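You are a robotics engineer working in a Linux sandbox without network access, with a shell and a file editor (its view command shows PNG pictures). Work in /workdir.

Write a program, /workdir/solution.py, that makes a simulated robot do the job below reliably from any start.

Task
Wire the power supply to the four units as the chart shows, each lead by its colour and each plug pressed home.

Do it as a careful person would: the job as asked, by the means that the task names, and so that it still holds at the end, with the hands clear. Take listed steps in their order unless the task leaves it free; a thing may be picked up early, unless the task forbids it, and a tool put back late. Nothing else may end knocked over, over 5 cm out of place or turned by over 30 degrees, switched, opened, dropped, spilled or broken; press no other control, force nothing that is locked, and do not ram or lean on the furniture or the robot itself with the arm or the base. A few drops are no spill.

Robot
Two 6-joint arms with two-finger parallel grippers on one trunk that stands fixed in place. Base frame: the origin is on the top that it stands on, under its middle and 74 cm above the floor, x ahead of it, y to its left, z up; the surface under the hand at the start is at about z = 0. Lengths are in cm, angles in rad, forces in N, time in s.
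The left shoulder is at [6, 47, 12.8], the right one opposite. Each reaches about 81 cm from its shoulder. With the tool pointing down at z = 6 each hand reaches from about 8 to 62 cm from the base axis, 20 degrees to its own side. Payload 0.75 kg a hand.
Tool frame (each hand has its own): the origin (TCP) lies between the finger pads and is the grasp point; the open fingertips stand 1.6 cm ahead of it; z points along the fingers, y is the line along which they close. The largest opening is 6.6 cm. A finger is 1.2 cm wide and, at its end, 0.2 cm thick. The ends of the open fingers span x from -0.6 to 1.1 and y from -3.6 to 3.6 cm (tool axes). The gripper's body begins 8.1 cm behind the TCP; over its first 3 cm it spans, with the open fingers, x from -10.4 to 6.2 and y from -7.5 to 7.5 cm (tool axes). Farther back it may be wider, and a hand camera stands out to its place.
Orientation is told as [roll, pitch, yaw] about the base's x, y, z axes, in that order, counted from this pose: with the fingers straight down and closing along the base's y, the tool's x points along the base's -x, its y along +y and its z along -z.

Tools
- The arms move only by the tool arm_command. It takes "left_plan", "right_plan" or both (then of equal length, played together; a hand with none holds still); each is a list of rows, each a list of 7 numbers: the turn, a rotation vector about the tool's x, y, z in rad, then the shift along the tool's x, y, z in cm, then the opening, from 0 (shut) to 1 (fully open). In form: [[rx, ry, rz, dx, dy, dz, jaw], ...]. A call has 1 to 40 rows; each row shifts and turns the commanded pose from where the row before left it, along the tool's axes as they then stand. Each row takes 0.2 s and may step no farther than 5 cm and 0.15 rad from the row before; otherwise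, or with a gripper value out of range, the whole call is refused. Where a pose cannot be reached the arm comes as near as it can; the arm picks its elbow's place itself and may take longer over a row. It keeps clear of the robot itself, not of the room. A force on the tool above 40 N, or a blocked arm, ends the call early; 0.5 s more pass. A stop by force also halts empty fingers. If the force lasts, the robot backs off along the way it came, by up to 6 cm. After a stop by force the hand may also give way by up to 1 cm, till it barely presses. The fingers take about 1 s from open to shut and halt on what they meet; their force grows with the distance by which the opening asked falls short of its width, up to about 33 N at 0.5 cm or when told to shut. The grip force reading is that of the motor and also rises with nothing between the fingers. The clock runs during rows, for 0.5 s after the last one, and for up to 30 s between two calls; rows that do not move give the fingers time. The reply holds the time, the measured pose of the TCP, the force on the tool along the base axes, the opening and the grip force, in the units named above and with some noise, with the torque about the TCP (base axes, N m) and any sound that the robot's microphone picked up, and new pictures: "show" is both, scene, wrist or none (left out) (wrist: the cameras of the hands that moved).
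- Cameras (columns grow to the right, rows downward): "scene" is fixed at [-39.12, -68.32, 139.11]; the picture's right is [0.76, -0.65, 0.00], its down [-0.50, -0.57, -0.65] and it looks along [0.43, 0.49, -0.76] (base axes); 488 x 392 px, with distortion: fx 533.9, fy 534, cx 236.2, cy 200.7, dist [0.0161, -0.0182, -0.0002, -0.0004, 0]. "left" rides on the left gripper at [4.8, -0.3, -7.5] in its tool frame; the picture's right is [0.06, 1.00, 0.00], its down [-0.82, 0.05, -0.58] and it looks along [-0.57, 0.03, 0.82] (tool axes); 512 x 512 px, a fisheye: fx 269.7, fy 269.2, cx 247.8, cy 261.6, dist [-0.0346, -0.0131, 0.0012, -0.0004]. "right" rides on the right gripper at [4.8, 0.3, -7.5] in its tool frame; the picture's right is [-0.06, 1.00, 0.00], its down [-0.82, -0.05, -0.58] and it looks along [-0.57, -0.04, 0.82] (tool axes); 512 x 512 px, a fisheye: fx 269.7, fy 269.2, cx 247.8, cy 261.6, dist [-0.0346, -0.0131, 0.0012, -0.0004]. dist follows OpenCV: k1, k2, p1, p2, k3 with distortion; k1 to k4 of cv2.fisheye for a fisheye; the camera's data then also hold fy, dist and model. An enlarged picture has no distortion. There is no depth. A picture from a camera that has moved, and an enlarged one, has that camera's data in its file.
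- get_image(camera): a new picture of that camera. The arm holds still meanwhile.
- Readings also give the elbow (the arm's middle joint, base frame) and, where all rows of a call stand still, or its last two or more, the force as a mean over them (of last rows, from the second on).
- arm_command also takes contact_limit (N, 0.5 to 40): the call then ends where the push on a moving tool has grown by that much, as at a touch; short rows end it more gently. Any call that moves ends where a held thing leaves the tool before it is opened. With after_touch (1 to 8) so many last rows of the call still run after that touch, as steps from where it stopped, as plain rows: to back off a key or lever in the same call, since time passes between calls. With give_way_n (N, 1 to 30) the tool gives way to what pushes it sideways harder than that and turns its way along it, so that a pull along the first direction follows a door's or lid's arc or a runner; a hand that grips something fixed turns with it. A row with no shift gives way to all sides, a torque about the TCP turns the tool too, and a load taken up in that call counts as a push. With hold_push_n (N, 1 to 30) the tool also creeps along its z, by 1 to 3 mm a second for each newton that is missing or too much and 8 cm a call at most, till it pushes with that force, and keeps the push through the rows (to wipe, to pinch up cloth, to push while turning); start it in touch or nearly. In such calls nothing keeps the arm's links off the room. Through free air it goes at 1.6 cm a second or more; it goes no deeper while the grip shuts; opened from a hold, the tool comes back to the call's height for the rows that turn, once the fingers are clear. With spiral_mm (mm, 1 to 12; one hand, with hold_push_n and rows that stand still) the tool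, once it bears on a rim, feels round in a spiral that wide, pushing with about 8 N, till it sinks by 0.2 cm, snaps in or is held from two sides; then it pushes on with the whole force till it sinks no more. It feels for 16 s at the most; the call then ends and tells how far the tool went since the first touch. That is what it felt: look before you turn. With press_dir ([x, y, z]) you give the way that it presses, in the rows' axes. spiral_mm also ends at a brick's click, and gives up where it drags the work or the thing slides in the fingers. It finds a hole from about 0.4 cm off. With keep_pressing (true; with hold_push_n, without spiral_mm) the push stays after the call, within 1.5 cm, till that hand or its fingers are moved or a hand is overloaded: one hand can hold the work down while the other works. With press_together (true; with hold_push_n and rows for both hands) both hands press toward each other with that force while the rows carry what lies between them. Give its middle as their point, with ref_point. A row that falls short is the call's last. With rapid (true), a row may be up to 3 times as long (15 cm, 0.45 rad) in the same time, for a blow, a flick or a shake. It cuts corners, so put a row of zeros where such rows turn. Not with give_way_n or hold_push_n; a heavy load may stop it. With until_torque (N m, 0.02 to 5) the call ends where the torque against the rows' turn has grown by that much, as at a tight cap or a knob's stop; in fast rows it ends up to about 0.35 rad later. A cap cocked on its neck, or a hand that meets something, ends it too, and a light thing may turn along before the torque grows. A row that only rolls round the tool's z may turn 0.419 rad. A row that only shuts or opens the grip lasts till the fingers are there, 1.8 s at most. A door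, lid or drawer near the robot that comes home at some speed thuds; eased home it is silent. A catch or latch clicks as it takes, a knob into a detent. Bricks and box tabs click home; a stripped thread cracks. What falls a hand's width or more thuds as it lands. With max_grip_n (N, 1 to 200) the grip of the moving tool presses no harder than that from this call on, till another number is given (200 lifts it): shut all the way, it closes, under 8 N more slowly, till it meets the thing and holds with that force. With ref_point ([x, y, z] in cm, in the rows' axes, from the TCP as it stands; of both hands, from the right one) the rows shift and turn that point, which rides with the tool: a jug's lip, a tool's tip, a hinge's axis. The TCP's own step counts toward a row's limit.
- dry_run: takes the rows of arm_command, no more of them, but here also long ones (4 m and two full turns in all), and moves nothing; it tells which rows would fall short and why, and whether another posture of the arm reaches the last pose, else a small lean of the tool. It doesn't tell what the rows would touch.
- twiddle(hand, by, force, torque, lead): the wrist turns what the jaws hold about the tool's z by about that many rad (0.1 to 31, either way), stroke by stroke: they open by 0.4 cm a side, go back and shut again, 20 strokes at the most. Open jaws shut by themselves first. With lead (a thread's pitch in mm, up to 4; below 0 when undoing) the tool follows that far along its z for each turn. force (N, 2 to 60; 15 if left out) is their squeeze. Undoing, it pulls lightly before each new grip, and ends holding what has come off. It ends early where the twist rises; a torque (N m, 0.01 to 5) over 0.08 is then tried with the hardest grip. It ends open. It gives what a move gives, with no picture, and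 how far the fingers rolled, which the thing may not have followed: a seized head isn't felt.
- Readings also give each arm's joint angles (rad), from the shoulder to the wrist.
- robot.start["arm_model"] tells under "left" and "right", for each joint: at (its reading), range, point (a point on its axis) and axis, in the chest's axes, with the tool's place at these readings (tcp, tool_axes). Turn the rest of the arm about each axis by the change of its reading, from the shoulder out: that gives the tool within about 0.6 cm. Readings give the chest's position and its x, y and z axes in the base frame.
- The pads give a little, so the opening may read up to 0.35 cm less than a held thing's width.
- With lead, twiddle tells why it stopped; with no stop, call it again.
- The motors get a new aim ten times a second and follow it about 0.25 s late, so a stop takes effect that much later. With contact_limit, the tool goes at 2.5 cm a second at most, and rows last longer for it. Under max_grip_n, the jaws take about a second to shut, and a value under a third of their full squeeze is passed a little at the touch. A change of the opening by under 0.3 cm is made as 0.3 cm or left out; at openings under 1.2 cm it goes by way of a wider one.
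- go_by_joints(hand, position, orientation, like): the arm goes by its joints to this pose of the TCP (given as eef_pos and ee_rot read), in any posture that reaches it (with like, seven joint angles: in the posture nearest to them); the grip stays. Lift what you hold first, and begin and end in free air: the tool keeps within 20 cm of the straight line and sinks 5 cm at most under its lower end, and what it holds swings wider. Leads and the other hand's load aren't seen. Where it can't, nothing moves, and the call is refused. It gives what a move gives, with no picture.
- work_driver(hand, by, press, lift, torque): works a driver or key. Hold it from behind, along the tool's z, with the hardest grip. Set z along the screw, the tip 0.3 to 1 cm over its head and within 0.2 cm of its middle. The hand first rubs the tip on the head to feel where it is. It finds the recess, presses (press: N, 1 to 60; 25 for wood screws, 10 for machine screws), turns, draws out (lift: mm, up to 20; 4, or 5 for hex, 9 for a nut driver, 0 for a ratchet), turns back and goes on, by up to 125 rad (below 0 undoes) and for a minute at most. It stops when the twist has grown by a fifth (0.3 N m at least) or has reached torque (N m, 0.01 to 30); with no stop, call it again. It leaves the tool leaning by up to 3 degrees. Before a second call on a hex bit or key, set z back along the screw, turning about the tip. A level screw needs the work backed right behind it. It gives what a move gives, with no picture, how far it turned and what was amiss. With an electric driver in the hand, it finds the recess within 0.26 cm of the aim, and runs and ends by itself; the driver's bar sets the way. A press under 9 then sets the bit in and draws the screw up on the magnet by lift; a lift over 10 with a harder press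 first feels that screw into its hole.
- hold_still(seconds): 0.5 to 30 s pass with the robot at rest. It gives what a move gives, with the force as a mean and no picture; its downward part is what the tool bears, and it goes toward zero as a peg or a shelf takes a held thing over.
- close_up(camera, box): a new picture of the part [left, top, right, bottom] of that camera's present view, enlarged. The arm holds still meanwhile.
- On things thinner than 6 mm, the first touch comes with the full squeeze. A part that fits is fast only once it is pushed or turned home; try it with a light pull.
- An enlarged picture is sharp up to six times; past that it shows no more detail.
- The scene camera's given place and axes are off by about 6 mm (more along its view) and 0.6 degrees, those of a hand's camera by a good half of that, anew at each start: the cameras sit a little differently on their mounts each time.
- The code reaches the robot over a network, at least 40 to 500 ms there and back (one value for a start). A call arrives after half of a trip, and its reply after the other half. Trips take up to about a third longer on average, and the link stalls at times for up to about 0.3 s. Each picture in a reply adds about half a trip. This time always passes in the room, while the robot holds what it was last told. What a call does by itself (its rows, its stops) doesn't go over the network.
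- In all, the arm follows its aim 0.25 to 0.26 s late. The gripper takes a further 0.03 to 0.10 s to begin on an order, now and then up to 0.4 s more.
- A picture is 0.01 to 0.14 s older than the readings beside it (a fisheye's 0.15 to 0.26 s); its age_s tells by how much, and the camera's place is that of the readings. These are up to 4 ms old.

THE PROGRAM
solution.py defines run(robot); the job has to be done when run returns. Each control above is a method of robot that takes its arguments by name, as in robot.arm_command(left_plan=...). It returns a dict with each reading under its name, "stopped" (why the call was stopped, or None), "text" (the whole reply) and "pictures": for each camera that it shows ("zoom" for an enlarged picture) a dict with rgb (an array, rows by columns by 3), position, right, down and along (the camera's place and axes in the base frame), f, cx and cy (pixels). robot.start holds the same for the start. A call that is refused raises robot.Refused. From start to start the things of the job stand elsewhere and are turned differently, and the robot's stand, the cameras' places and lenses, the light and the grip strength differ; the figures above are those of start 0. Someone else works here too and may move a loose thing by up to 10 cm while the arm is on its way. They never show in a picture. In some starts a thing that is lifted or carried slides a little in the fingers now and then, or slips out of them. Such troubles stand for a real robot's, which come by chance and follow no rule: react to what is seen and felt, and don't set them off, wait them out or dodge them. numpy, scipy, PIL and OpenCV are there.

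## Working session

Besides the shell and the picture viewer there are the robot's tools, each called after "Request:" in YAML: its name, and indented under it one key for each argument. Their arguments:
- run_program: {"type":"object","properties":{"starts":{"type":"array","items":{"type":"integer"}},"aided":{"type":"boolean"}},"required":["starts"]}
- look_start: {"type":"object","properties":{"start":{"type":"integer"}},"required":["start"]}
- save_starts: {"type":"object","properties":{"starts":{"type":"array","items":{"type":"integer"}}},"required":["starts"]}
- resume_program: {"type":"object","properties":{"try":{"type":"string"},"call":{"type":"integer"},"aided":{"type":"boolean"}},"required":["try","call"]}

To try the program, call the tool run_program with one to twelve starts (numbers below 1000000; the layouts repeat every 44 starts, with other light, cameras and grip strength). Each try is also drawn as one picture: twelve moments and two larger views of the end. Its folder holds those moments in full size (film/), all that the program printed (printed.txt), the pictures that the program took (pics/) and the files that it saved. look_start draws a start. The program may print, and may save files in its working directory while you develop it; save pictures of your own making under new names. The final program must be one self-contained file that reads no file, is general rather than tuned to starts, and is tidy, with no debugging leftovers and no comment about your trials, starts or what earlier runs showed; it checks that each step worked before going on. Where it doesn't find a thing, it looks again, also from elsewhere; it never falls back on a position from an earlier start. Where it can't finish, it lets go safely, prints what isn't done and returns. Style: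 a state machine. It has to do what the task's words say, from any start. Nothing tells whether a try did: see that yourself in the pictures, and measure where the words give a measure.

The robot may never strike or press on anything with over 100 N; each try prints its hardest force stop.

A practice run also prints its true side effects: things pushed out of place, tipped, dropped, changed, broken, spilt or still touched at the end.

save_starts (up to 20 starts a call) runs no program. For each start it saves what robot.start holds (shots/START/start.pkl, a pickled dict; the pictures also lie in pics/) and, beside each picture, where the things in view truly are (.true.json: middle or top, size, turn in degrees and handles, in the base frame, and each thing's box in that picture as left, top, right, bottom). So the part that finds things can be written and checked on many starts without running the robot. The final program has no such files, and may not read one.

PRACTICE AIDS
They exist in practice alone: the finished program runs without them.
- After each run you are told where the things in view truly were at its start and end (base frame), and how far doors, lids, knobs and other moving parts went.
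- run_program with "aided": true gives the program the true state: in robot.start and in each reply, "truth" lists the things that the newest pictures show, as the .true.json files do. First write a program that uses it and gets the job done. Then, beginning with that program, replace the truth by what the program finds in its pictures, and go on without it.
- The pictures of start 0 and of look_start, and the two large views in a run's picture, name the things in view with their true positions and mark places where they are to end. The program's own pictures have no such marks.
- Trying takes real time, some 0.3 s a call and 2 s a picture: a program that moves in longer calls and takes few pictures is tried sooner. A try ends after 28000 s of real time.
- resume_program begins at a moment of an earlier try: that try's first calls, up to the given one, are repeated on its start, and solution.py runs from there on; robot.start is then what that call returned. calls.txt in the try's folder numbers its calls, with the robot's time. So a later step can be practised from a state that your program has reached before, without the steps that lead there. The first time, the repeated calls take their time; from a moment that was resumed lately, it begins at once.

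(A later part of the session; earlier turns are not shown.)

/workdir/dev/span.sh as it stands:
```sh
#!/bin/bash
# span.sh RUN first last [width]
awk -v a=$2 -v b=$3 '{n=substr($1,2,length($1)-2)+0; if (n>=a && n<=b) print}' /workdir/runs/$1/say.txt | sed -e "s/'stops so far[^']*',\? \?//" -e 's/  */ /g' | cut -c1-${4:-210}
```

```bash
cd /workdir && cat src/80_job.py
```

```text
# ---------------------------------------------------------------- the job

class State(Enum):
    FIND_BASE = auto()
    CALIBRATE = auto()
    READ_CHART = auto()
    SURVEY = auto()
    CHOOSE_LEAD = auto()
    FIND_PLUGS = auto()
    CHECK_CORD = auto()
    MAKE_PLAN = auto()
    PLAN_TUG = auto()
    PICK = auto()
    PINCH_CORD = auto()
    RAISE_BASE = auto()
    RELAY = auto()
    LOWER_BASE = auto()
    CARRY = auto()
    INSERT = auto()
    PRESS = auto()
    RELEASE = auto()
    INSPECT = auto()
    REGRIP = auto()
    VERIFY = auto()
    RECOVER = auto()
    FINISH = auto()


LOW_HOVER, ENTRY_DEPTH, HOME_GAP = 1.5, 0.22, 0.17
TOUCH_FORCE, ENTRY_FORCE, PRESS_FORCE, MOST_FORCE = 10.0, 13.0, 23.0, 32.0
ROUNDS_PER_LEAD, ROUNDS_PER_SOCKET, MOST_SETBACKS = 16, 4, 40

# Where the pin feels for the hole: along the fingers and across them, from the place aimed at.
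PECKS = ((0, 0), (0.28, 0), (-0.28, 0), (0, 0.22), (0, -0.22), (0.55, 0), (-0.55, 0))
# A plug that leans jams, so one that sticks is rocked by these steps along the fingers under a growing push.
ROCKING = (0.0, 0.4, -0.8, 1.1, -1.4, 0.7)


def backed(pose, distance):
    return pose.shifted(-distance * pose.R[:, 2])


def outward(side):
    return np.array([1.0, 1.0 if side == "left" else -1.0, 1.0])


class Job:
    """The state machine. Each state's method checks its own work and returns the next state."""

    def __init__(self, robot):
        self.cell = Cell(robot)
        self.room, self.calibration = self.cell.room, self.cell.calibration
        self.arm = self.wiring = self.colour = self.tactics = self.plan = None
        self.number = self.seat = self.mouth = self.hold_on_base = None
        self.unhooked, self.failed_grasps = set(), []
        self.unchecked, self.snapped, self.confirmed, self.verified = [], set(), set(), False
        self.base_found, self.calibrated, self.surveyed = False, set(), False
        self.hints = {colour: [] for colour in HUES}
        self.rounds = Counter()

    def run(self):
        state = State.FIND_BASE
        while state is not None:
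            try:
                state = getattr(self, state.name.lower())()
            except (Setback, self.cell.robot.Refused) as setback:
                print(f"{state.name}: {setback}")
                self.rounds["setbacks"] += 1
                fallback = State.RECOVER if self.rounds["setbacks"] < MOST_SETBACKS else State.FINISH
                state = None if state is State.FINISH else fallback

    # ------------------------------------------------------------ helpers

    def _park(self, arm):
        pose = Pose(tool_axes(0.0), outward(arm.side) * [30.0, 44.0, 30.0])
        if norm(arm.tool().p - pose.p) > 3:
            arm.travel(pose, FULL_OPENING)

    def _use(self, side):
        """Hands the work to that arm, with the other one out of its way."""
        if self.arm is not self.cell.arms[side]:
            self._park(self.cell.arms[side].other)
            self.arm = self.cell.arms[side]
        return self.arm

    def _nearest_arm(self, point):
        def distance(arm):
            return norm((point - arm.kinematics.shoulder)[:2]) - (10 if arm is self.arm else 0)

        return self._use(min(self.cell.arms.values(), key=distance).side)

    def _finder(self, views, colour=None):
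        return PlugFinder(views, colour or self.colour, self.calibration.base())

    def _open_sockets(self, colour):
        return [number for number in self.wiring[colour] if number not in self.room.seated]

    def _plausible(self, plug):
        """Rules out what floats in the air, unless it is very plain to see."""
        resting = plug.centre[2] < 3.2 or plug.score > 0.8 and self.room.to_base(plug.centre) < 2.5
        return plug.score > 0.7 and (resting or plug.score > 0.88 and self.room.to_base(plug.centre) < 10)

    def _doubt(self, number):
        self.confirmed.discard(number)
        self.unchecked += [] if number in self.unchecked else [number]

    def _note_plugs(self, views):
        """Brings the room's plugs up to date with the views; returns the loose ones that they show, by colour."""
        room, shown = self.room, {}

        def off_the_chart(point):
            return room.to_chart(np.linspace([view.pose.p for view in views], point, 30)).min() > 0.4

        for colour, sockets in self.wiring.items():
            finder = self._finder(views, colour)
            found = list(filter(self._plausible, finder.search(off_the_chart))) if self._open_sockets(colour) else []
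            for number in sockets:
                within = 3.5 if number in room.seated else 1.2
                standing = [plug for plug in found if norm(plug.centre - room.home(number).at(-0.3)) < within]
                found = [plug for plug in found if plug not in standing]
                if standing and number not in room.seated:
                    room.seated[number] = colour
                    self._doubt(number)
            wanted = len(self._open_sockets(colour))
            shown[colour] = found[:wanted]
            kept = [plug for plug in room.loose[colour] if not finder.would_show(plug)]
            if colour != self.colour:
                found = [plug for plug in found if all(norm(plug.centre - old.centre) > 2.5 for old in kept)]
            kept = [plug for plug in kept if all(norm(plug.centre - new.centre) > 2.5 for new in found)]
            known = found + kept if colour == self.colour else sorted(found + kept, key=lambda plug: -plug.score)
            room.loose[colour] = known[:wanted]
        return shown

    # ------------------------------------------------------------ getting to know the place

    def find_base(self):
        arms = self.cell.arms.values()
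        self.base_found = self.rounds["setbacks"] == 0 and any(
            self.cell.find_base(arm, self.cell.first_picture(arm)) for arm in arms)
        for place, arm in itertools.product(([24.0, 24.0, 30.0], [32.0, 12.0, 28.0]), arms):
            if not self.base_found:
                start = arm.tool()
                arm.nudge(UP * max(0.0, place[2] - start.p[2]), stride=3.0)
                arm.glide([Pose(tool_axes(0.0), outward(arm.side) * place)], FULL_OPENING)
                self.base_found = self.cell.find_base(arm, self.cell.picture(arm))
        return State.CALIBRATE if self.base_found else State.FINISH

    def calibrate(self):
        """Sights the base from the most telling poses till each camera's place on its hand is known."""
        for side in ("right", "left"):
            arm, sightings = self._use(side), 0
            for _ in range(7):
                if side in self.calibrated:
                    break
                targets = self.calibration.base()([[x, 0.0, TOP] for x in (0.0, -7.0 * outward(side)[1])])
                viewpoints = [pair for target in targets
                              for pair in self.cell.viewpoints(arm, target, 21.0, pitches=(35, 0, -35))]
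                view = self.cell.visit(arm, [(0.3 * cost + 3 * np.log(self.calibration.doubt(side, pose)), pose)
                                             for cost, pose in viewpoints])
                sightings += view is not None and view.marks > 0
                if sightings >= 3 and self.calibration.doubt(side) < 0.13 or sightings >= 5:
                    self.calibrated.add(side)
            if sightings >= 3:
                self.calibrated.add(side)
            if side not in self.calibrated:
                raise Setback(f"the {side} camera does not make out the base")
        return State.READ_CHART

    def read_chart(self):
        arm, views = self._use("left"), []
        for x, distance in ((0, 34), (10, 30), (-10, 30), (18, 28), (-16, 28), (5, 40)):
            target = self.calibration.base()([x, 21.0, 11.0])
            facing = self.calibration.base().R[:, 1]
            viewpoints = self.cell.viewpoints(arm, target, distance, pitches=(-20, -35))
            view = self.cell.visit(arm, [(cost + 6 * angle_between(pose.R[:2, 2], facing[:2]), pose)
                                         for cost, pose in viewpoints])
            views += [] if view is None else [view]
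            chart = find_chart(views)
            if chart is not None and wiring_of(chart[1]) is not None:
                self.room.chart, self.wiring = chart[0], wiring_of(chart[1])
                return State.SURVEY
        raise Setback("the chart cannot be read")

    def survey(self):
        for x in (24.0, -26.0):
            target = self.calibration.base()([x, -8.0, 0.0])
            self._note_plugs(self.cell.look_round(self._nearest_arm(target), target, 32.0))
        self.surveyed = True
        return State.CHOOSE_LEAD

    # ------------------------------------------------------------ one plug after another

    def _may_be_hooked(self, colour):
        """Whether the lead lies so that its cord could run round one of the base's feet, and would tear if pulled."""
        plugs = self.room.loose[colour]
        if colour in self.unhooked or len(self._open_sockets(colour)) < 2:
            return False
        return len(plugs) < 2 or self.room.foot_within(cord_between(*plugs), 3.5) is not None

    def choose_lead(self):
        """Hooked leads are freed first. Then come those of the inner supply sockets, the hardest to get at later."""
        if self.cell.heard.pop("pop", 0):
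            for number in self.room.seated:
                self._doubt(number)
        if self.unchecked:
            return State.INSPECT
        waiting = [colour for colour in HUES if self._open_sockets(colour) and self.rounds[colour] < ROUNDS_PER_LEAD]
        if not waiting:
            return State.VERIFY

        def rank(colour):
            x = SOCKETS[self.wiring[colour][0], 0]
            return self.rounds[colour] // 8, colour in self.unhooked, len(self._open_sockets(colour)), abs(x), -x

        self.unhooked.update(colour for colour in HUES if not self._may_be_hooked(colour))
        self.colour = min(waiting, key=rank)
        self.rounds[self.colour] += 1
        self.verified = False
        return State.FIND_PLUGS

    def find_plugs(self):
        known = self.room.loose[self.colour]
        places = ([np.mean([plug.centre for plug in known], axis=0)] if known else []) + self.hints[self.colour]
        sweep = self.calibration.base()([(x, y, 0.0) for x in (0, -20, 20, -36, 34) for y in (-14, 4)])
        for number in set(self.wiring[self.colour]) & set(self.room.seated):
            sweep = self.room.socket(number) * [1, 1, 0] + np.vstack([TOP * UP, 15 * level(np.arange(6) * np.pi / 3)])
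        if places:
            sweep = sweep[np.argsort(norm(sweep - places[0], axis=1))]
        for target in places + list(sweep):
            for _ in range(2):
                shown = self._note_plugs(self.cell.look_round(self._nearest_arm(target), target, 22.0))[self.colour]
                if self.unchecked:
                    return State.INSPECT
                if not shown:
                    break
                middle = np.mean([plug.centre for plug in shown], axis=0)
                if norm(middle - target) > 10:
                    target = middle
                elif self._may_be_hooked(self.colour):
                    return State.CHECK_CORD
                else:
                    just_freed = self.plan is not None and self.plan.lift is not None
                    return State.MAKE_PLAN if just_freed or self.colour in self.unhooked else State.CHOOSE_LEAD
        raise Setback(f"no loose {self.colour} plug is to be seen")

    def _trace_cord(self):
        """For each loose plug of the lead, the cord's run from it, which points are seen twice and which lie apart."""
        room, colour = self.room, self.colour
        target = np.mean([plug.at(RELIEF_END - 4) for plug in room.loose[colour]], axis=0)
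        views = self.cell.look_round(self._nearest_arm(target), target, 24.0, count=3)
        if not self._note_plugs(views)[colour]:
            raise Setback(f"the {colour} plug is not where it was")
        tracer = CordTracer(views, colour, self.calibration.base())
        for plug in room.loose[colour]:
            run, sightings = tracer.trace(plug, room.twin(colour, plug))
            yield plug, run, sightings > 1, tracer.solitary(run)

    def _misses_near(self, plan, within_turn):
        offsets = [plan.grasp.pose.offset_to(pose) for pose in self.failed_grasps]
        return sum(norm(offset[:3]) < 2.0 and norm(offset[3:]) < within_turn for offset in offsets)

    def _adopt(self, plans):
        """Takes the cheapest plan, shunning grasps that have failed; returns whether there is one."""
        plans = [plan for plan in plans if self._misses_near(plan, np.pi) < 3]
        self.plan = min(plans, key=lambda plan: plan.cost + 4 * self._misses_near(plan, 0.4), default=None)
        return self.plan is not None

    def check_cord(self):
        """Follows the cord and, if it runs round a foot under the base's plate, plans how to free it."""
        room, colour = self.room, self.colour
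        _, run, sure, _ = next(self._trace_cord())
        if sure.mean() < 0.35 and len(room.loose[colour]) == 2:
            run = cord_between(*room.loose[colour])
        foot = room.foot_within(run, 1.6)
        if foot is None or room.under_plate(run).sum() < 4:
            self.unhooked.add(colour)
            return State.CHOOSE_LEAD
        self.tactics = Tactics(room, colour, self.wiring[colour], foot)
        if not self._adopt(self.tactics.freeing_plans()):
            raise Setback(f"the {colour} cord is caught behind a foot of the base")
        return State.PICK

    def make_plan(self):
        """A plug that is awkward to seat as it lies is first laid down afresh, the less readily the more often."""
        self.tactics = Tactics(self.room, self.colour, self.wiring[self.colour])
        plans = self.tactics.direct_plans()
        if not self._adopt(plans) or self.plan.cost > 12 + 6 * self.rounds["relays"]:
            plans += [plan._replace(cost=plan.cost + 20 * (plan.cost > RELAY_COST + 2))
                      for plan in self.tactics.relay_plans()]
        return State.PICK if self._adopt(plans) else State.PLAN_TUG

    def plan_tug(self):
        """A plug that the fingers cannot get round is to be moved by its cord."""
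        if not self._adopt([plan for plug, run, sure, apart in self._trace_cord()
                            for plan in self.tactics.tugging_plans(plug, run, sure & apart)]):
            self.failed_grasps.clear()
            raise Setback(f"the {self.colour} lead is out of the hands' reach")
        return State.PINCH_CORD

    def _sight_loose(self, plug, enlarged):
        """The plug as the hand's camera now shows it; it may have moved, as the hand pushes its cord."""
        view, twin = self.cell.picture(self.arm), self.room.twin(self.colour, self.plan.plug)
        finder = self._finder([view]).without(twin)
        seen = finder.fit(Guesses([plug], np.diag([1.0, 1.0, 0.25]), 0.3))
< truncated lines 307-400 >
...lift.grip
        helper.travel(self.hold_on_base.shifted(APPROACH * UP), UNIT_OPENING)
        for gaps in ((2.5,), (1.6, 1.4, 0.5, 0.0)):
            base = helper.reckoning(self.cell.look(helper)) @ self.calibration.base()
            for gap in gaps:
                helper.steer((base @ lift.grip).shifted(gap * UP), 0.9)
        helper.grip(0.0)
        self.hold_on_base = helper.aim
        if not helper.holds(5.2, 6.0):
            raise Setback("the fingers did not close on the unit")
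        if not helper.heave(base @ lift.tilt @ base.inverse() @ helper.tool()) or not helper.holds(5.2):
            raise Setback("the base does not lift")
        return State.RELAY

    def lower_base(self):
        helper, hold = self.arm.other, self.hold_on_base
        if helper.holds():
            back = helper.aim.offset_to(hold)
            with suppress(Setback):
                helper.nudge(back[:3], back[3:], stride=0.4)
        if helper.tool().p[2] < hold.p[2] + 4:
            helper.relax()
            helper.grip(UNIT_OPENING)
            helper.nudge(APPROACH * UP, stride=2.0)
        self.hold_on_base = None
        self._park(helper)
        return State.FIND_PLUGS

    def _check_hold(self):
        if not self.arm.holds_plug():
            raise Setback(f"the {self.colour} plug has slipped in the fingers")

    def _anchor(self):
        """Where the held plug's cord ends, if that is known."""
        return next((twin.at(RELIEF_END) for twin in self.room.plugs(self.colour)), None)

    def relay(self):
        """Lays the held plug down on the planned spot."""
        arm, spot, overhang = self.arm, self.plan.spot, self.plan.overhang
        turned = turn(UP * heading_of(spot.axis)) @ lying_grasp(grasp_angle(arm.held))[0].R
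        pose = seating_pose(arm.held, spot, turned)
        arm.travel(pose.shifted((3.0 + overhang) * UP + 0.5 * overhang * spot.axis), anchor=self._anchor(), stride=2.5)
        for gap in (1.0, 0.15):
            arm.steer(pose.shifted(gap * UP), 0.9)
        self.room.loose[self.colour].append(spot)
        self.rounds["relays"] += self.hold_on_base is None
        arm.let_go()
        return State.CHOOSE_LEAD if self.hold_on_base is None else State.LOWER_BASE

    def carry(self):
        """Takes the plug over its socket. A first plug goes high, and its twin is let down on a chosen spot."""
        arm = self.arm
        for _, self.seat, descent, twin in self.tactics.deliveries(arm.side, arm.tool(), arm.held, self.number)[:12:2]:
            hover = self.seat.shifted(HOVER * UP)
            if descent is not None:
                self.room.loose[self.colour] = []
            way = arm.way_to(hover, anchor=self._anchor()) if descent is None \
                else arm.way_to(descent[0], heights=(HANG_HEIGHT, HANG_HEIGHT + 7))
            if way is not None:
                break
        else:
            raise Setback(f"the {self.colour} plug cannot be seated as it is held")
        if descent is None:
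            arm.travel(hover, stride=2.5, way=way)
        else:
            self.hints[self.colour].insert(0, twin.centre)
            arm.travel(descent[0], stride=3.0, rest=5, way=way)
            self._check_hold()
            self.room.loose[self.colour] = [twin]
            arm.glide(descent[1:2], stride=1.0)
            arm.glide(descent[2:] + [hover], stride=1.8)
        self._check_hold()
        self.cell.heard.pop("snap", 0)
        return State.INSERT

    # ------------------------------------------------------------ seating a plug

    def _over(self, place, gap):
        """The tool's pose with the held plug upright and its pin's tip that far above place."""
        return seating_pose(self.arm.held, Plug(place + (PIN_TIP + gap) * UP, -UP), self.seat.R)

    def _take_sight(self):
        """Looks how the plug sits in the fingers and where the socket's mouth is by the arm's own reckoning.

        Returns how far the pin is from where it was thought to be."""
        arm = self.arm
        view = self.cell.look(arm)
        self.mouth = arm.reckoning(view)(self.room.socket(self.number))
        to_view = arm.reckoning(view).inverse() @ arm.tool()
        guess = arm.held.moved(to_view)
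        finder = self._finder([self.cell.close_up(arm, view, guess.at(0.2), 2.8)])
        seen = finder.held(guess, to_view)
        if seen is None:
            return np.inf
        arm.held = seen.moved(to_view.inverse())
        return norm(seen.tip - guess.tip)

    def _take_aim(self):
        """Comes down to hover over the socket, till two looks in a row agree on the pin."""
        arm = self.arm
        self._take_sight()
        for _ in range(3):
            if not arm.planner.allows(self._over(self.mouth, -HOME_DEPTH), arm.opening()):
                raise Setback(f"the {self.colour} plug has turned too far in the fingers")
            arm.steer(self._over(self.mouth, LOW_HOVER), stride=2.0)
            self._check_hold()
            if self._take_sight() < 0.35:
                return

    def _peck(self, place):
        """Lowers the pin onto place, steering as it goes; returns the height at which a light push leaves its tip."""
        arm, over = self.arm, self._over(place, 0.0)
        for gap in (0.7, 0.4, 0.25, 0.25, 0.2, 0.2):
            off = arm.tool().offset_to(over.shifted(gap * UP))
            miss = arm.plug().tip - place
            if miss[2] < 0.45 and norm(miss[:2]) < 0.09:
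                break
            arm.nudge(0.75 * (gap * UP - miss), 0.75 * off[3:] * (gap > 0.3))
        arm.bear_down(over, ENTRY_FORCE, over.p[2] - 2 * ENTRY_DEPTH)
        return arm.plug().tip[2]

    def insert(self):
        arm, felt = self.arm, []
        self.rounds["aims"] += 1
        if self.rounds["aims"] > 3:
            raise Setback(f"the {self.colour} plug does not go into socket {SOCKET_NAMES[self.number]}")
        self._take_aim()
        closing = self.seat.R[:, 1]
        for ahead, aside in PECKS[:3 if self.rounds["aims"] == 1 else None]:
            place = self.mouth + ahead * np.cross(closing, UP) + aside * closing
            place[2] = max(felt, default=place[2])
            felt.append(self._peck(place))
            if felt[-1] < place[2] - ENTRY_DEPTH or self.cell.heard["snap"]:
                self.mouth = place
                return State.PRESS
            arm.relax()
            arm.nudge(1.0 * UP)
        arm.nudge(2.0 * UP)
        return State.INSERT

    def press(self):
        """Pushes the plug down till it snaps home, has come to a stop or slips in the fingers."""
        arm, over, heard = self.arm, self._over(self.mouth, 0.0), self.cell.heard
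        home = over.p[2] - HOME_DEPTH
        try:
            arm.bear_down(over, PRESS_FORCE, home - 0.3)
            for sway in ROCKING:
                if heard["snap"] or arm.tool().p[2] < home - 0.3:
                    break
                arm.lean(np.clip(MOST_FORCE - arm.push(), 0, 3.0), np.r_[sway * cord_side(over.R), 0, 0, 0])
        except Setback as setback:
            print(f"PRESS: {setback}")
        arm.relax()
        if not heard["snap"] and np.isfinite(self._take_sight()) and arm.holds_plug() \
                and arm.plug().tip[2] > self.mouth[2] - ENTRY_DEPTH:
            arm.nudge(3.0 * UP)
            return State.INSERT
        return State.RELEASE

    def release(self):
        """A plug that was not heard to snap home is to be inspected."""
        self.room.seated[self.number] = self.colour
        self.rounds["relays"] = 0
        self._doubt(self.number)
        if self.cell.heard.pop("snap", 0):
            self.unchecked.remove(self.number)
            self.snapped.add(self.number)
            self.confirmed.add(self.number)
        self.arm.let_go()
        return State.CHOOSE_LEAD

    def _sight_seated(self, view):
        """The plug that stands in the socket as an enlarged picture shows it; None if it shows none."""
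        home = self.room.home(self.number)
        finder = self._finder([self.cell.close_up(self.arm, view, home.at(-0.4), 2.8)])
        seen = finder.fit(Guesses([home, Plug(home.at(-0.4), -UP)], np.diag([0.08, 0.08, 0.5]), 0.15, PIN_TIP))
        if seen.score < 0.6:
            return None
        seen = finder.sharpen(seen)
        sight, miss = seen.at(BODY_FRONT) - view.pose.p, home.centre - seen.at(BODY_FRONT)
        shift = sight * (miss[:2] @ sight[:2]) / (sight[:2] @ sight[:2])
        seen = seen.moved(Pose(p=shift))
        stands = angle_between(seen.axis, -UP) < rad(30) and seen.at(BODY_FRONT)[2] > TOP - 0.6
        return seen if stands and norm((miss - shift)[:2]) < 0.4 and norm(shift) < 1.5 else None

    def _views_of(self, plug):
        """Views of the plug from the side that also show the base's print: from here if that will do, then others."""
        arm, lines = self.arm, []
        camera = arm.tool() @ self.calibration.mount(arm.side)
        line = plug.centre - camera.p
        if norm(line) < 30 and 0.25 < -unit(line)[2] < 0.8 and angle_between(line, camera.R[:, 2]) < rad(40):
            lines.append(line)
            yield self.cell.look(arm)
        for _ in range(3):
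            arm = self._nearest_arm(plug.centre)
            view = self.cell.visit(arm, self.cell.viewpoints(arm, plug.centre, 24.0, taken=lines, pitches=(-25, 64)))
            if view is not None:
                lines.append(plug.centre - view.pose.p)
                yield view

    def inspect(self):
        """Looks whether a plug stands in its socket with its shoulder down on the top."""
        number = self.number = min(self.unchecked, key=lambda n: norm(self.room.socket(n) - self.arm.tool().p))
        self.unchecked.remove(number)
        self.colour = self.room.seated[number]
        gaps = []
        for view in self._views_of(self.room.home(number)):
            plug = self._sight_seated(view) if view.marks else None
            gaps += [] if plug is None else [plug.at(BODY_FRONT)[2] - TOP]
            if gaps and (gaps[-1] < HOME_GAP or number not in self.snapped):
                break
        if not gaps:
            del self.room.seated[number]
            self.snapped.discard(number)
            self.hints[self.colour].insert(0, self.room.socket(number))
        elif gaps[-1] < HOME_GAP and (number in self.snapped or self.rounds[number] > 1):
            self.confirmed.add(number)
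        elif self.rounds[number] < ROUNDS_PER_SOCKET:
            self.rounds[number] += 1
            self.verified = False
            self._doubt(number)
            return State.REGRIP
        return State.CHOOSE_LEAD

    def regrip(self):
        """Takes a plug that stands proud by its strain relief, where the fingers cannot slide down it."""
        options = []
        for arm, held in itertools.product(self.cell.arms.values(), map(held_by_relief, SEATING_ANGLES[:4])):
            costs, R, p = arm.planner.seatings(self.number, held)
            costs += 2 * (arm is not self.arm) + 0.5 * norm(rotvec_of(R @ arm.tool().R.T), axis=1)
            options.append((costs.min(), arm.side, held, Pose(R[costs.argmin()], p[costs.argmin()])))
        cost, side, held, self.seat = min(options, key=by_cost)
        if np.isinf(cost):
            raise Setback(f"the plug in socket {SOCKET_NAMES[self.number]} is out of the hands' reach")
        arm = self._use(side)
        arm.travel(backed(self.seat.shifted(0.5 * UP), APPROACH), PINCH_OPENING)
        for gaps in ((3.0,), (1.2, 0.3, 0.0), (0.0, 0.0)):
            view = self.cell.look(arm)
            plug = self._sight_seated(view)
            if plug is None:
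                raise Setback(f"the plug in socket {SOCKET_NAMES[self.number]} is not to be seen")
            self.mouth, relief = arm.reckoning(view)([self.room.socket(self.number), plug.at(RELIEF_GRIP)])
            for gap in gaps:
                arm.steer(backed(Pose(self.seat.R, relief - self.seat.R @ held.at(RELIEF_GRIP)), gap), 0.85)
        arm.grip(0.0)
        if arm.opening() < 0.35:
            raise Setback(f"the fingers missed the plug in socket {SOCKET_NAMES[self.number]}")
        arm.held = Plug(arm.tool().local(relief) * [1, 0, 1] - RELIEF_GRIP * held.axis, held.axis)
        return State.PRESS

    # ------------------------------------------------------------ ending

    def verify(self):
        """Looks over the finished wiring, and has each plug inspected that does not show where it belongs."""
        if self.verified:
            return State.FINISH
        self.verified = True
        middle = self.calibration.base()(TOP * UP)
        views = self.cell.look_round(self._nearest_arm(middle), middle, 32.0)
        for number, colour in self.room.seated.items():
            body = self.room.home(number).at(np.array([-0.9, 0.0, 0.9]))
            if not any(np.all(view.sample(view.colour_depth(colour), view.pixels(body), -9) > 0) for view in views):
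                self._doubt(number)
        return State.CHOOSE_LEAD

    def _clear_hand(self):
        """Lets down what the working hand still holds, and takes the hand away from the work."""
        arm = self.arm
        if arm.held is not None and arm.holds():
            arm.feel(-arm.planner.drop(arm.tool(), arm.opening(), arm.held) * UP)
        if arm.tool().p[2] < 12 or arm.jaw == 0:
            arm.let_go()

    def recover(self):
        """Frees the hands, laying down what they hold, and takes up the work where it stands."""
        arm = self.arm
        if arm is None:
            return State.CALIBRATE if self.base_found else State.FIND_BASE
        if arm.held is not None:
            self.hints[self.colour].insert(0, arm.tool().p * [1, 1, 0])
            self.rounds["rescues"] += 1
            if arm.holds() and self.rounds["rescues"] < 3 and self.plan.lift is None and not self.cell.heard["pop"]:
                arm.relax()
                arm.nudge(3.0 * UP, stride=2.0)
                spot = self.tactics.resting_place(arm.side, arm.plug(), grasp_angle(arm.held), self.plan.overhang)[1]
                self.plan = self.plan._replace(spot=spot)
                if spot is not None:
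                    return State.RELAY
        self._clear_hand()
        if self.hold_on_base is not None:
            return State.LOWER_BASE
        if len(self.calibrated) < 2:
            return State.CALIBRATE
        if self.wiring is None:
            return State.READ_CHART
        return State.CHOOSE_LEAD if self.surveyed else State.SURVEY

    def finish(self):
        for number, name in enumerate(SOCKET_NAMES):
            if number not in self.confirmed:
                print(f"Not done: socket {name} has no plug that is seen to be home.")
        if self.arm is not None and self.arm.jaw == 0:
            self._clear_hand()
        if self.hold_on_base is not None:
            self.lower_base()
        for arm in self.cell.arms.values() if self.base_found else ():
            self._park(arm)
        return None


def run(robot):
    Job(robot).run()
```

```bash
cd /workdir && sed -n 303,402p src/80_job.py
```

```text
        """The plug as the hand's camera now shows it; it may have moved, as the hand pushes its cord."""
        view, twin = self.cell.picture(self.arm), self.room.twin(self.colour, self.plan.plug)
        finder = self._finder([view]).without(twin)
        seen = finder.fit(Guesses([plug], np.diag([1.0, 1.0, 0.25]), 0.3))
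        if seen.score < 0.8:
            seen = max([seen] + finder.search(lambda point: norm(point - plug.centre) < 7),
                       key=lambda other: other.score - 0.06 * abs(other.centre[2] - plug.centre[2]))
        if enlarged:
            finder = self._finder([self.cell.close_up(self.arm, view, seen.centre, 2.8)]).without(twin)
            seen = finder.sharpen(finder.fit(Guesses([seen], 0.6, 0.2)))
        if seen.score < 0.7 or angle_between(seen.axis, self.plan.plug.axis) > 0.7:
            raise Setback(f"the {self.colour} plug is not where it was")
        return seen.settled(view.pose.p)

    def _adapted(self, grasp, plug):
        """That grasp of the plug as it now lies, at another angle if need be."""
        for change in rad([0, 6, -6, 12, -12, 20, 30]) * np.sign(grasp.angle):
            pose = grasp_pose(plug, grasp.pose.R[:, 1], grasp.angle + change, grasp.opening)
            if self.arm.planner.allows(pose, grasp.opening, self.plan.plug.centre):
                return grasp._replace(pose=pose, angle=grasp.angle + change)
        raise Setback(f"the {self.colour} plug lies too close to something")

    def _is_round(self, plug, grasp, slack):
        """Whether the fingers stand round the plug as in that grasp, and deep enough, give or take the slack."""
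        tool, deepest = self.arm.tool(), min(bite(plug.moved(grasp.pose.inverse())), 0.65)
        enough = max((1.7 - 3 * slack) * deepest, 0.0 if self.plan.socket is None else 0.34)
        ahead, aside, _ = np.abs(grasp.pose.local(tool.p))
        return ahead < slack and aside < 0.5 and norm(grasp.pose.offset_to(tool)[3:]) < 0.4 * slack \
            and bite(plug.moved(tool.inverse())) > enough

    def _reach_round(self):
        """Steers the open fingers round the planned plug by sight, the more slowly if it moves; returns the plug."""
        arm, plug, grasp = self.arm, self.plan.plug, self.plan.grasp
        gap, strayed = APPROACH, False
        for stage in range(9):
            before, plug = plug, self._sight_loose(plug, enlarged=gap <= 0)
            grasp = self._adapted(grasp, plug)
            off, pressing = grasp.pose.local(arm.tool().p), arm.push() > 2 * TOUCH_FORCE
            strayed |= stage > 1 and norm((plug.centre - before.centre)[:2]) > 0.4
            if gap <= 0 and self._is_round(plug, grasp, 0.45 if stage > 4 or pressing or strayed else 0.3):
                return plug
            if pressing:
                raise Setback(f"the fingers meet something beside the {self.colour} plug")
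            restless = norm(plug.centre - before.centre) > 0.6 or abs(off[1]) > grasp.opening / 2 - 0.7
            gaps = (3.0,) if stage == 0 else (1.5,) if restless and (stage < 4 or abs(off[1]) > 0.6) \
                else (1.2, 0.3, 0.0) if gap > 2 else (0.3, 0.0) if gap > 0 else (-0.1,)
            for gap in gaps:
                arm.steer(backed(grasp.pose, gap), 1.0 if gap > 1 else 0.8)
                if arm.push() > 2 * TOUCH_FORCE:
                    break
        raise Setback(f"the {self.colour} plug keeps moving away")

    def _take_up(self, held, height):
        """Notes that the planned grasp has come off, and lifts the plug."""
        self.failed_grasps.pop()
        self.arm.held, self.number = held, self.plan.socket
        self.rounds["aims"] = self.rounds["rescues"] = 0
        self.room.loose[self.colour].remove(self.plan.plug)
        self.hints[self.colour] = [self.plan.plug.centre]
        self.arm.nudge(height * UP, stride=2.0)
        if self.cell.heard["pop"]:
            raise Setback(f"another lead has come up with the {self.colour} one")

    def pick(self):
        self.failed_grasps.append(self.plan.grasp.pose)
        arm = self._use(self.plan.side)
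        arm.travel(backed(self.plan.grasp.pose, APPROACH), self.plan.grasp.opening)
        held = self._reach_round().moved(arm.tool().inverse())
        arm.grip(0.0)
        if not arm.holds_plug():
            raise Setback(f"the fingers did not close on the {self.colour} plug alone")
        self._take_up(held, 4.0)
        self._check_hold()
        if self.plan.socket is not None:
            return State.CARRY
        return State.RELAY if self.plan.lift is None else State.RAISE_BASE

    def pinch_cord(self):
        """Takes the cord near the plug, which from then on is taken to stand straight out from the fingers."""
        grasp, overhang = self.plan.grasp, self.plan.overhang
        self.failed_grasps.append(grasp.pose)
        arm = self._use(self.plan.side)
        arm.travel(backed(grasp.pose, APPROACH), grasp.opening)
        goal = arm.reckoning(self.cell.look(arm)) @ grasp.pose
        for gap in (3.0, 1.5, 0.4):
            arm.steer(backed(goal, gap), 0.9)
        arm.bear_down(goal, TOUCH_FORCE, goal.p[2] - 0.1)
        arm.grip(0.0)
        if not arm.holds(thickest=0.7):
            raise Setback(f"the fingers did not close on the {self.colour} cord alone")
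        axis = np.array([np.sin(grasp.angle), 0.0, np.cos(grasp.angle)])
        self._take_up(Plug(UP + overhang * axis, axis), overhang + 4.0)
        return State.RELAY

    def raise_base(self):
        """The other hand takes one of the units and tilts the base, till the foot is clear of the cord."""
        helper, lift = self.arm.other, self.plan.lift
        self.hold_on_base = self.calibration.base() @ lift.grip
        helper.travel(self.hold_on_base.shifted(APPROACH * UP), UNIT_OPENING)
        for gaps in ((2.5,), (1.6, 1.4, 0.5, 0.0)):
```

```bash
cd /workdir && cat src/70_arm.py; ./dev/span.sh 037_start25 430 490 210
```

```text
# ---------------------------------------------------------------- moving an arm

SNAG_FORCE, HEAVIEST = 24.0, 37.0


class Setback(Exception):
    """A step did not come off as planned."""


class Snag(Setback):
    """Something has held the hand back on its way."""


def reading_of(reply, side):
    R = Rotation.from_euler("xyz", reply[side + "_ee_rot"]).as_matrix() @ FINGERS_DOWN
    return Pose(R, reply[side + "_eef_pos"])


def row_between(start, end, jaw):
    step = start.inverse() @ end
    return [float(value) for value in (*rotvec_of(step.R), *step.p, jaw)]


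class Arm:
    """Moves one arm to true poses. aim is the commanded pose, which the soft joints trail."""

    def __init__(self, cell, side):
        self.cell, self.side = cell, side
        self.kinematics = cell.calibration.kinematics[side]
        self.aim, self.aim_is_sure = self.reading(), True
        self.jaw = min(1.0, self.opening() / FULL_OPENING)
        self.held = None

    @property
    def other(self):
        return self.cell.arms[SIDES[1 - SIDES.index(self.side)]]

    @property
    def planner(self):
        return Planner(self.cell.room.beside(self.other.kinematics, self.other.tool()), self.kinematics)

    def reading(self):
        return reading_of(self.cell.reply, self.side)

    def joints(self):
        return np.array(self.cell.reply[self.side + "_joint angles"])[JOINTS]

    def opening(self):
        return self.cell.reply[self.side + "_opening"]

    def force(self):
        """The force on the tool, friction included."""
        return np.array(self.cell.reply[self.side + "_contact_force"])

    def push(self):
        return self.force()[2]

    def tool(self):
        return self.cell.calibration.tool(self.side, self.reading(), self.joints())

    def plug(self):
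        return self.held.moved(self.tool())

    def _aim_for(self, pose):
        q = self.kinematics.solve(pose.R, pose.p)[0] - self.cell.calibration.offsets(self.side)
        return self.kinematics.forward(q)[0]

    def _command(self, rows, **options):
        """Plays the rows. A stop takes the commanded poses of both arms back to where the tools are."""
        reply = self.cell.reply = self.cell.call("arm_command", **{self.side + "_plan": rows}, **options)
        self.jaw = rows[-1][6]
        if reply["stopped"] or "out of reach" in reply["text"]:
            for arm in self.cell.arms.values():
                arm.aim, arm.aim_is_sure = arm.reading(), False
            raise (Snag if reply["stopped"] else Setback)(f"the {self.side} arm was stopped")

    def _follow(self, aims, opening=None, stride=4.0, rest=0, **options):
        """Commands the aims in turn, in rows of at most stride that ease in and out."""
        jaw = self.jaw if opening is None else opening / FULL_OPENING
        aims = [self.aim] + aims
        offsets = np.array([a.offset_to(b) for a, b in zip(aims, aims[1:])])
        lengths = np.maximum(norm(offsets[:, :3], axis=1) / stride, norm(offsets[:, 3:], axis=1) / 0.14) + 1e-6
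        marks = np.r_[0, np.cumsum(lengths)]
        pace = np.ones(int(marks[-1]) + 1) if marks[-1] < 2 else np.r_[0.5, np.ones(int(marks[-1])), 0.5]
        steps = [self.aim]
        for mark in np.cumsum(pace) / pace.sum() * marks[-1]:
            k = min(np.searchsorted(marks, mark) - 1, len(lengths) - 1)
            steps.append(aims[k].nudged(offsets[k] * (mark - marks[k]) / lengths[k]))
        steps += [steps[-1]] * rest
        for first in range(0, len(steps) - 1, 40):
            part = steps[first:first + 41]
            self.aim = part[-1]
            self._command([row_between(a, b, jaw) for a, b in zip(part, part[1:])], **options)

    def nudge(self, shift, spin=(0, 0, 0), stride=1.0, **options):
        """Shifts and turns the commanded pose (base axes)."""
        self._follow([self.aim.nudged(np.r_[shift, spin])], stride=stride, **options)

    def feel(self, shift):
        """Shifts slowly, stopping where something holds the hand back; returns whether it got through."""
        try:
            self.nudge(shift, stride=2.0, contact_limit=SNAG_FORCE)
        except Setback:
            return False
        return True

    def slip_out(self, caught=False):
        """Lifts the empty hand out from among the cords; where it catches in one, it moves aside first."""
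        for attempt in range(caught, 6):
            sidesteps = self.planner.sidesteps(self.tool(), self.opening()) if attempt else []
            if len(sidesteps):
                self.feel(sidesteps[(attempt - 1) % len(sidesteps)] + 0.5 * UP)
            rise = self.planner.way_up(self.tool(), self.opening())
            if norm(rise) < 1 or self.feel(rise):
                return

    def steer(self, pose, gain=1.0, stride=1.5):
        """Moves the commanded pose by what the tool still lacks of pose."""
        offset = gain * self.tool().offset_to(pose)
        self.nudge(offset[:3], offset[3:], stride=stride)

    def glide(self, poses, opening=None, stride=3.0, rest=0):
        """Goes straight from pose to pose, without regard to the room."""
        self._follow([self._aim_for(pose) for pose in poses], opening, stride, rest)

    def way_to(self, pose, opening=0.0, **limits):
        return self.planner.route(self.tool(), pose, max(opening, self.opening()), self.held, **limits)

    def travel(self, pose, opening=None, stride=4.0, rest=0, way=None, **limits):
        """Goes to pose by a free way. If the held plug's cord catches, the hand goes back the way it came."""
        way = way or self.way_to(pose, opening or 0.0, **limits)
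        if way is None:
            raise Setback(f"the {self.side} arm has no free way")
        self._regain_aim()
        try:
            self.glide(way, opening, stride, rest)
            if norm((self.tool().p - pose.p) * [1, 1, 0.4]) > 1.8:
                raise Snag(f"the {self.side} arm is held back")
        except Snag:
            if self.held is None:
                self.slip_out(caught=True)
            else:
                got_to = np.argmin([norm(self.tool().offset_to(step) * [1, 1, 1, 15, 15, 15]) for step in way])
                self.glide(way[got_to::-1], stride=2.5)
            raise

    def grip(self, opening):
        self._command([[0.0] * 6 + [opening / FULL_OPENING]])

    def let_go(self):
        self.held = None
        with suppress(Setback):
            self.relax()
        self.grip(PINCH_OPENING)
        try:
            self.nudge(self.planner.retreat(self.tool()), stride=2.0)
        except Setback:
            self.relax()
        self.slip_out()

    def holds(self, thinnest=0.1, thickest=FULL_OPENING):
        return self.jaw == 0 and thinnest < self.opening() < thickest

    def holds_plug(self):
        return self.holds(0.95, 1.35)

    def reckoning(self, view):
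        """Takes places as the view shows them to where the arm's own readings put them."""
        return self.tool() @ self.cell.calibration.mount(self.side) @ view.pose.inverse()

    def relax(self):
        """Takes the commanded pose back to where the tool is, so that it no longer presses."""
        if not self.aim_is_sure:
            try:
                self._command([[0.0] * 3 + (-0.15 * UP @ self.tool().R).tolist() + [self.jaw]] * 4, contact_limit=0.5)
            except Setback:
                return
        self._follow([self.reading()], stride=0.5)

    def lean(self, more, offset):
        """Presses down by so many newtons more while the commanded pose also moves by offset."""
        step = offset + self.kinematics.give(self.joints(), -more * UP)
        self.nudge(step[:3], step[3:], stride=0.5)

    def bear_down(self, over, force, lowest):
        """Presses down with that force, kept plumb over that pose, unless the tool sinks to the height lowest."""
        for _ in range(5):
            lacking = force - self.push()
            if self.tool().p[2] < lowest or lacking < 2.0:
                return
            self.lean(min(lacking, 6.5), 0.8 * self.tool().offset_to(over) * [1, 1, 0, 1, 1, 1])

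    def heave(self, goal):
        """Pulls up ever harder till the load follows, and then on to the height of goal; returns whether it got there.

        The load can pivot between the pads; the wrist follows the rest of its turn."""
        start, more, rise = self.tool(), 20.0, 0.0
        shift, spin = np.split(start.offset_to(goal), 2)
        spin -= (spin @ start.R[:, 1]) * start.R[:, 1]
        way = np.r_[shift + np.cross(spin, self.kinematics.hand * start.R[:, 2]), spin] / shift[2]
        for _ in range(20):
            before, aside = self.tool().p[2], self.force() * [1, 1, 0]
            self.lean(-more, rise * way + self.kinematics.give(self.joints(), 0.3 * aside * (norm(aside) > 8)))
            if self.tool().p[2] > goal.p[2] - 0.15 or self.push() < -HEAVIEST:
                break
            rise = np.clip(self.tool().p[2] - before, 0, min(0.3, goal.p[2] - self.tool().p[2]))
            more = 6.0 if self.tool().p[2] < start.p[2] + 0.15 else 4.0 - 10 * rise
        return self.tool().p[2] > goal.p[2] - 0.3

    def _regain_aim(self):
        """Names the commanded pose outright where a stop has reset it or the wrist has flipped over."""
        read = self.reading()
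        q = self.kinematics.solve(read.R, read.p)[0]
        if self.aim_is_sure and np.abs(q - self.joints()).max() < 0.5:
            return
        try:
            self.cell.reply = self.cell.call(
                "go_by_joints", hand=self.side, position=read.p.tolist(), like=np.insert(q, 2, 0.0).tolist(),
                orientation=Rotation.from_matrix(read.R @ FINGERS_DOWN).as_euler("xyz").tolist())
            self.aim, self.aim_is_sure = read, True
        except self.cell.robot.Refused:
            pass
[432] landing [48.45 37.28 0.64] cs -20 bearing 60
[433] landed [([35.4, 12.6, 2.3], -86.0, 0)] TRUE [39.8, 23.0, 9.5] y72 t1 [53.6, 38.2, 0.9] y-39 t76
[433] == insert red t=591 wall=1579
[434] look left marks 5 tool [39.03 23.11 10.48] resid [ 0.05 0.03 -0.07]
[435] held [-0.01 0.03 1.24] ax[ 0.71 -0. 0.71] s0.97 change 0.18 world [39.86 22.85 9.6 ] ax[-0.02 0. -1. ] s0.97 tip [-0.17 0.24 2.8 ] TRUE [39.9, 23.0, 9.5] y72 t1 [53.6, 38.1, 0.9] y-39 t76
[437] look left marks 0 tool [39.09 22.86 9.07] resid [ 0. -0. -0.]
[438] held [-0.01 0.02 1.25] ax[ 0.7 -0. 0.71] s0.97 change 0.02 world [39.93 22.59 8.19] ax[ 0. -0.01 -1. ] s0.97 tip [-0.02 -0.01 1.32] TRUE [39.9, 22.7, 8.1] y72 t0 [53.4, 38.1, 0.8] y-44 t85
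[439] nudge [ 0.02 0. -0.47] tip [-0.04 -0.03 0.86] F [ 0.8 -1.7 4. ] 1.15
[440] nudge [ 0.03 0.03 -0.35] tip [ 0.03 -0.11 0.53] F [0.7 0.6 2.7] 1.15
[441] nudge [-0.03 0.08 -0.21] tip [ 0.02 -0.04 0.46] F [ 2.4 -0.9 4.6] 1.15
[442] nudge [-0.01 0.03 -0.15] tip [0.02 0.04 0.17] F [ 0.9 -1.1 3.9] 1.15
[442] bear 13.0 [39.12 22.85 7.75]
[443] nudge [-0.25 0.18 -0.64] tip [-0.08 0.14 -0.09] F [0.8 1.1 3.8] 1.15
[444] nudge [-0.19 0.11 -0.64] tip [-0.18 0.16 -0.35] F [ 0. -0.5 8.7] 1.15
[445] nudge [-0.04 0.04 -0.42] tip [-0.11 0.11 -0.41] F [-1.8 -0.5 14.6] 1.15
[445] pecked 0.41
[445] == press red t=599 wall=1617
[445] bear 23.0 [39.12 22.85 7.75]
[446] nudge [-0.18 0.12 -0.63] tip [-0.03 0.1 -0.45] F [-2.6 3.5 15.4] 1.15
[447] nudge [-0.23 0.12 -0.63] tip [-0.04 0.13 -0.64] F [-0.1 1.2 18.3] 1.15
[448] nudge [-0.16 0.05 -0.46] tip [-0.02 0.12 -0.66] F [-2.6 7.3 22.9] 1.15
[449] nudge [-0.12 0.09 -0.29] tip [-0.03 0.15 -0.95] F [ 1.9 1.4 23.8] 1.15
[450] nudge [ 0.26 -0.04 -0.29] tip [-0.09 0.12 -1.26] F [-7.5 6.7 25.6] 1.15
[451] relax [] [39.08 22.92 6.52] [ 2.3 -0.3 5.2]
[452] look left marks 0 tool [39.08 22.92 6.52] resid [ 0. -0. -0.]
[453] held [-0.59 0.05 0.95] ax[0.73 0.01 0.69] s0.96 change 0.63 world [40.12 22.61 6.24] ax[-0.05 0.02 -1. ] s0.96 tip [ 0.06 0.08 -0.63] TRUE [40.0, 22.8, 6.2] y73 t3 [53.3, 38.2, 0.7] y-48 t90
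[453] == release red t=605 wall=1653
[454] relax [] [39.09 22.93 6.52] [-1.7 1.3 6.9]
[455] grip 2.6 2.65 [39.17 22.92 6.62]
[457] feel [0. 0. 8.] [36.53 24.33 16.76] [ 0.5 -0.7 -7.7]
[457] == choose_lead red t=613 wall=1682
[457] == inspect red t=613 wall=1682
[458] look left marks 7 tool [36.53 24.33 16.76] resid [-0.02 0.07 0.06]
[459] seated A [40.1 22.6 6.11] ax[-0.11 0.01 -0.99] s0.97 gap 0.17 dist 19 TRUE [40.0, 22.9, 6.2] y73 t3 [53.3, 38.2, 0.7] y-48 t90
[459] == regrip red t=613 wall=1684
[461] look left marks 17 tool [43.08 28.19 13.68] resid [-0.05 0.04 -0.19]
[462] seated A [40.01 22.54 6.48] ax[-0.03 0.04 -1. ] s0.64 gap 0.54 dist 19 TRUE [40.0, 22.9, 6.2] y73 t3 [53.3, 38.2, 0.7] y-48 t90
[464] look left marks 13 tool [41.69 25.85 11.36] resid [-0.01 0.03 0. ]
[465] seated A [40.01 22.58 6.23] ax[-0.05 0.02 -1. ] s0.65 gap 0.29 dist 15 TRUE [40.0, 22.9, 6.2] y73 t3 [53.3, 38.2, 0.7] y-48 t90
[469] look left marks 10 tool [40.53 23.29 9.28] resid [-0. -0.01 0.05]
[470] seated A [40.06 22.7 6.27] ax[-0.09 -0.07 -0.99] s0.64 gap 0.33 dist 12 TRUE [40.0, 22.9, 6.2] y73 t3 [53.3, 38.2, 0.7] y-48 t90
[473] grip 0.0 0.5 [40.62 23.64 9.21]
[473] == press red t=626 wall=1715
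[473] bear 23.0 [40.36 23.39 9.82]
[474] nudge [-0.3 -0.03 -0.63] tip [ 0.25 0.25 -0.61] F [10.9 0.6 8.4] 0.5
[475] nudge [-0.31 -0.03 -0.63] tip [ 0.28 0.23 -0.62] F [ 8.6 1.9 14.8] 0.5
[476] nudge [-0.3 0.01 -0.63] tip [ 0.27 0.19 -0.62] F [ 7.6 1.6 19.4] 0.53
[477] nudge [-0.23 -0.04 -0.35] tip [ 0.26 0.18 -0.62] F [ 3.9 1.8 23.5] 0.53
[478] nudge [-0.04 0.08 -0.29] tip [ 0.26 0.17 -0.62] F [ 4.3 1.5 24.9] 0.53
[479] HEARD snap
[479] nudge [-0.24 -0.27 -0.29] tip [ 0.2 0.1 -0.73] F [ 7. 2.9 26.6] 0.53
[480] relax [] [40.53 23.51 9.08] [ 5.3 -0.9 6.3]
[480] == release red t=634 wall=1747
[481] relax [] [40.57 23.54 9.08] [-0.2 -0.3 6.2]
[482] grip 2.6 2.62 [40.6 23.58 9.08]
[484] feel [0. 0. 4.] [41.93 26.31 14.56] [ 0.3 -1.3 -6.4]
[484] == choose_lead red t=639 wall=1763
[484] == find_plugs red t=639 wall=1763
[486] look left marks 5 tool [48.77 43.88 11.94] resid [-0. 0.12 -0.17]
[488] look left marks 9 tool [46.5 35.88 12.62] resid [-0.13 0.14 -0.09]
[488] note red ['[53.46 37.75 0.57] ax[0.76 0.65 0.01] s0.98'] 1 TRUE [40.0, 22.9, 6.1] y72 t3 [53.3, 38.2, 0.7] y-49 t90
[488] == make_plan red t=645 wall=1773
[488] plan left 58 cost 21.1 red [53.46 37.75 0.57] LAMP 
[488] == pick red t=645 wall=1775
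[490] loose [53.37 37.82 0.64] ax[ 0.77 0.63 -0.08] s0.97 inhand [0.12 0.26 8.36] F 6.3 TRUE [40.0, 22.9, 6.1] y72 t3 [53.3, 38.2, 0.7] y-49 t90
```

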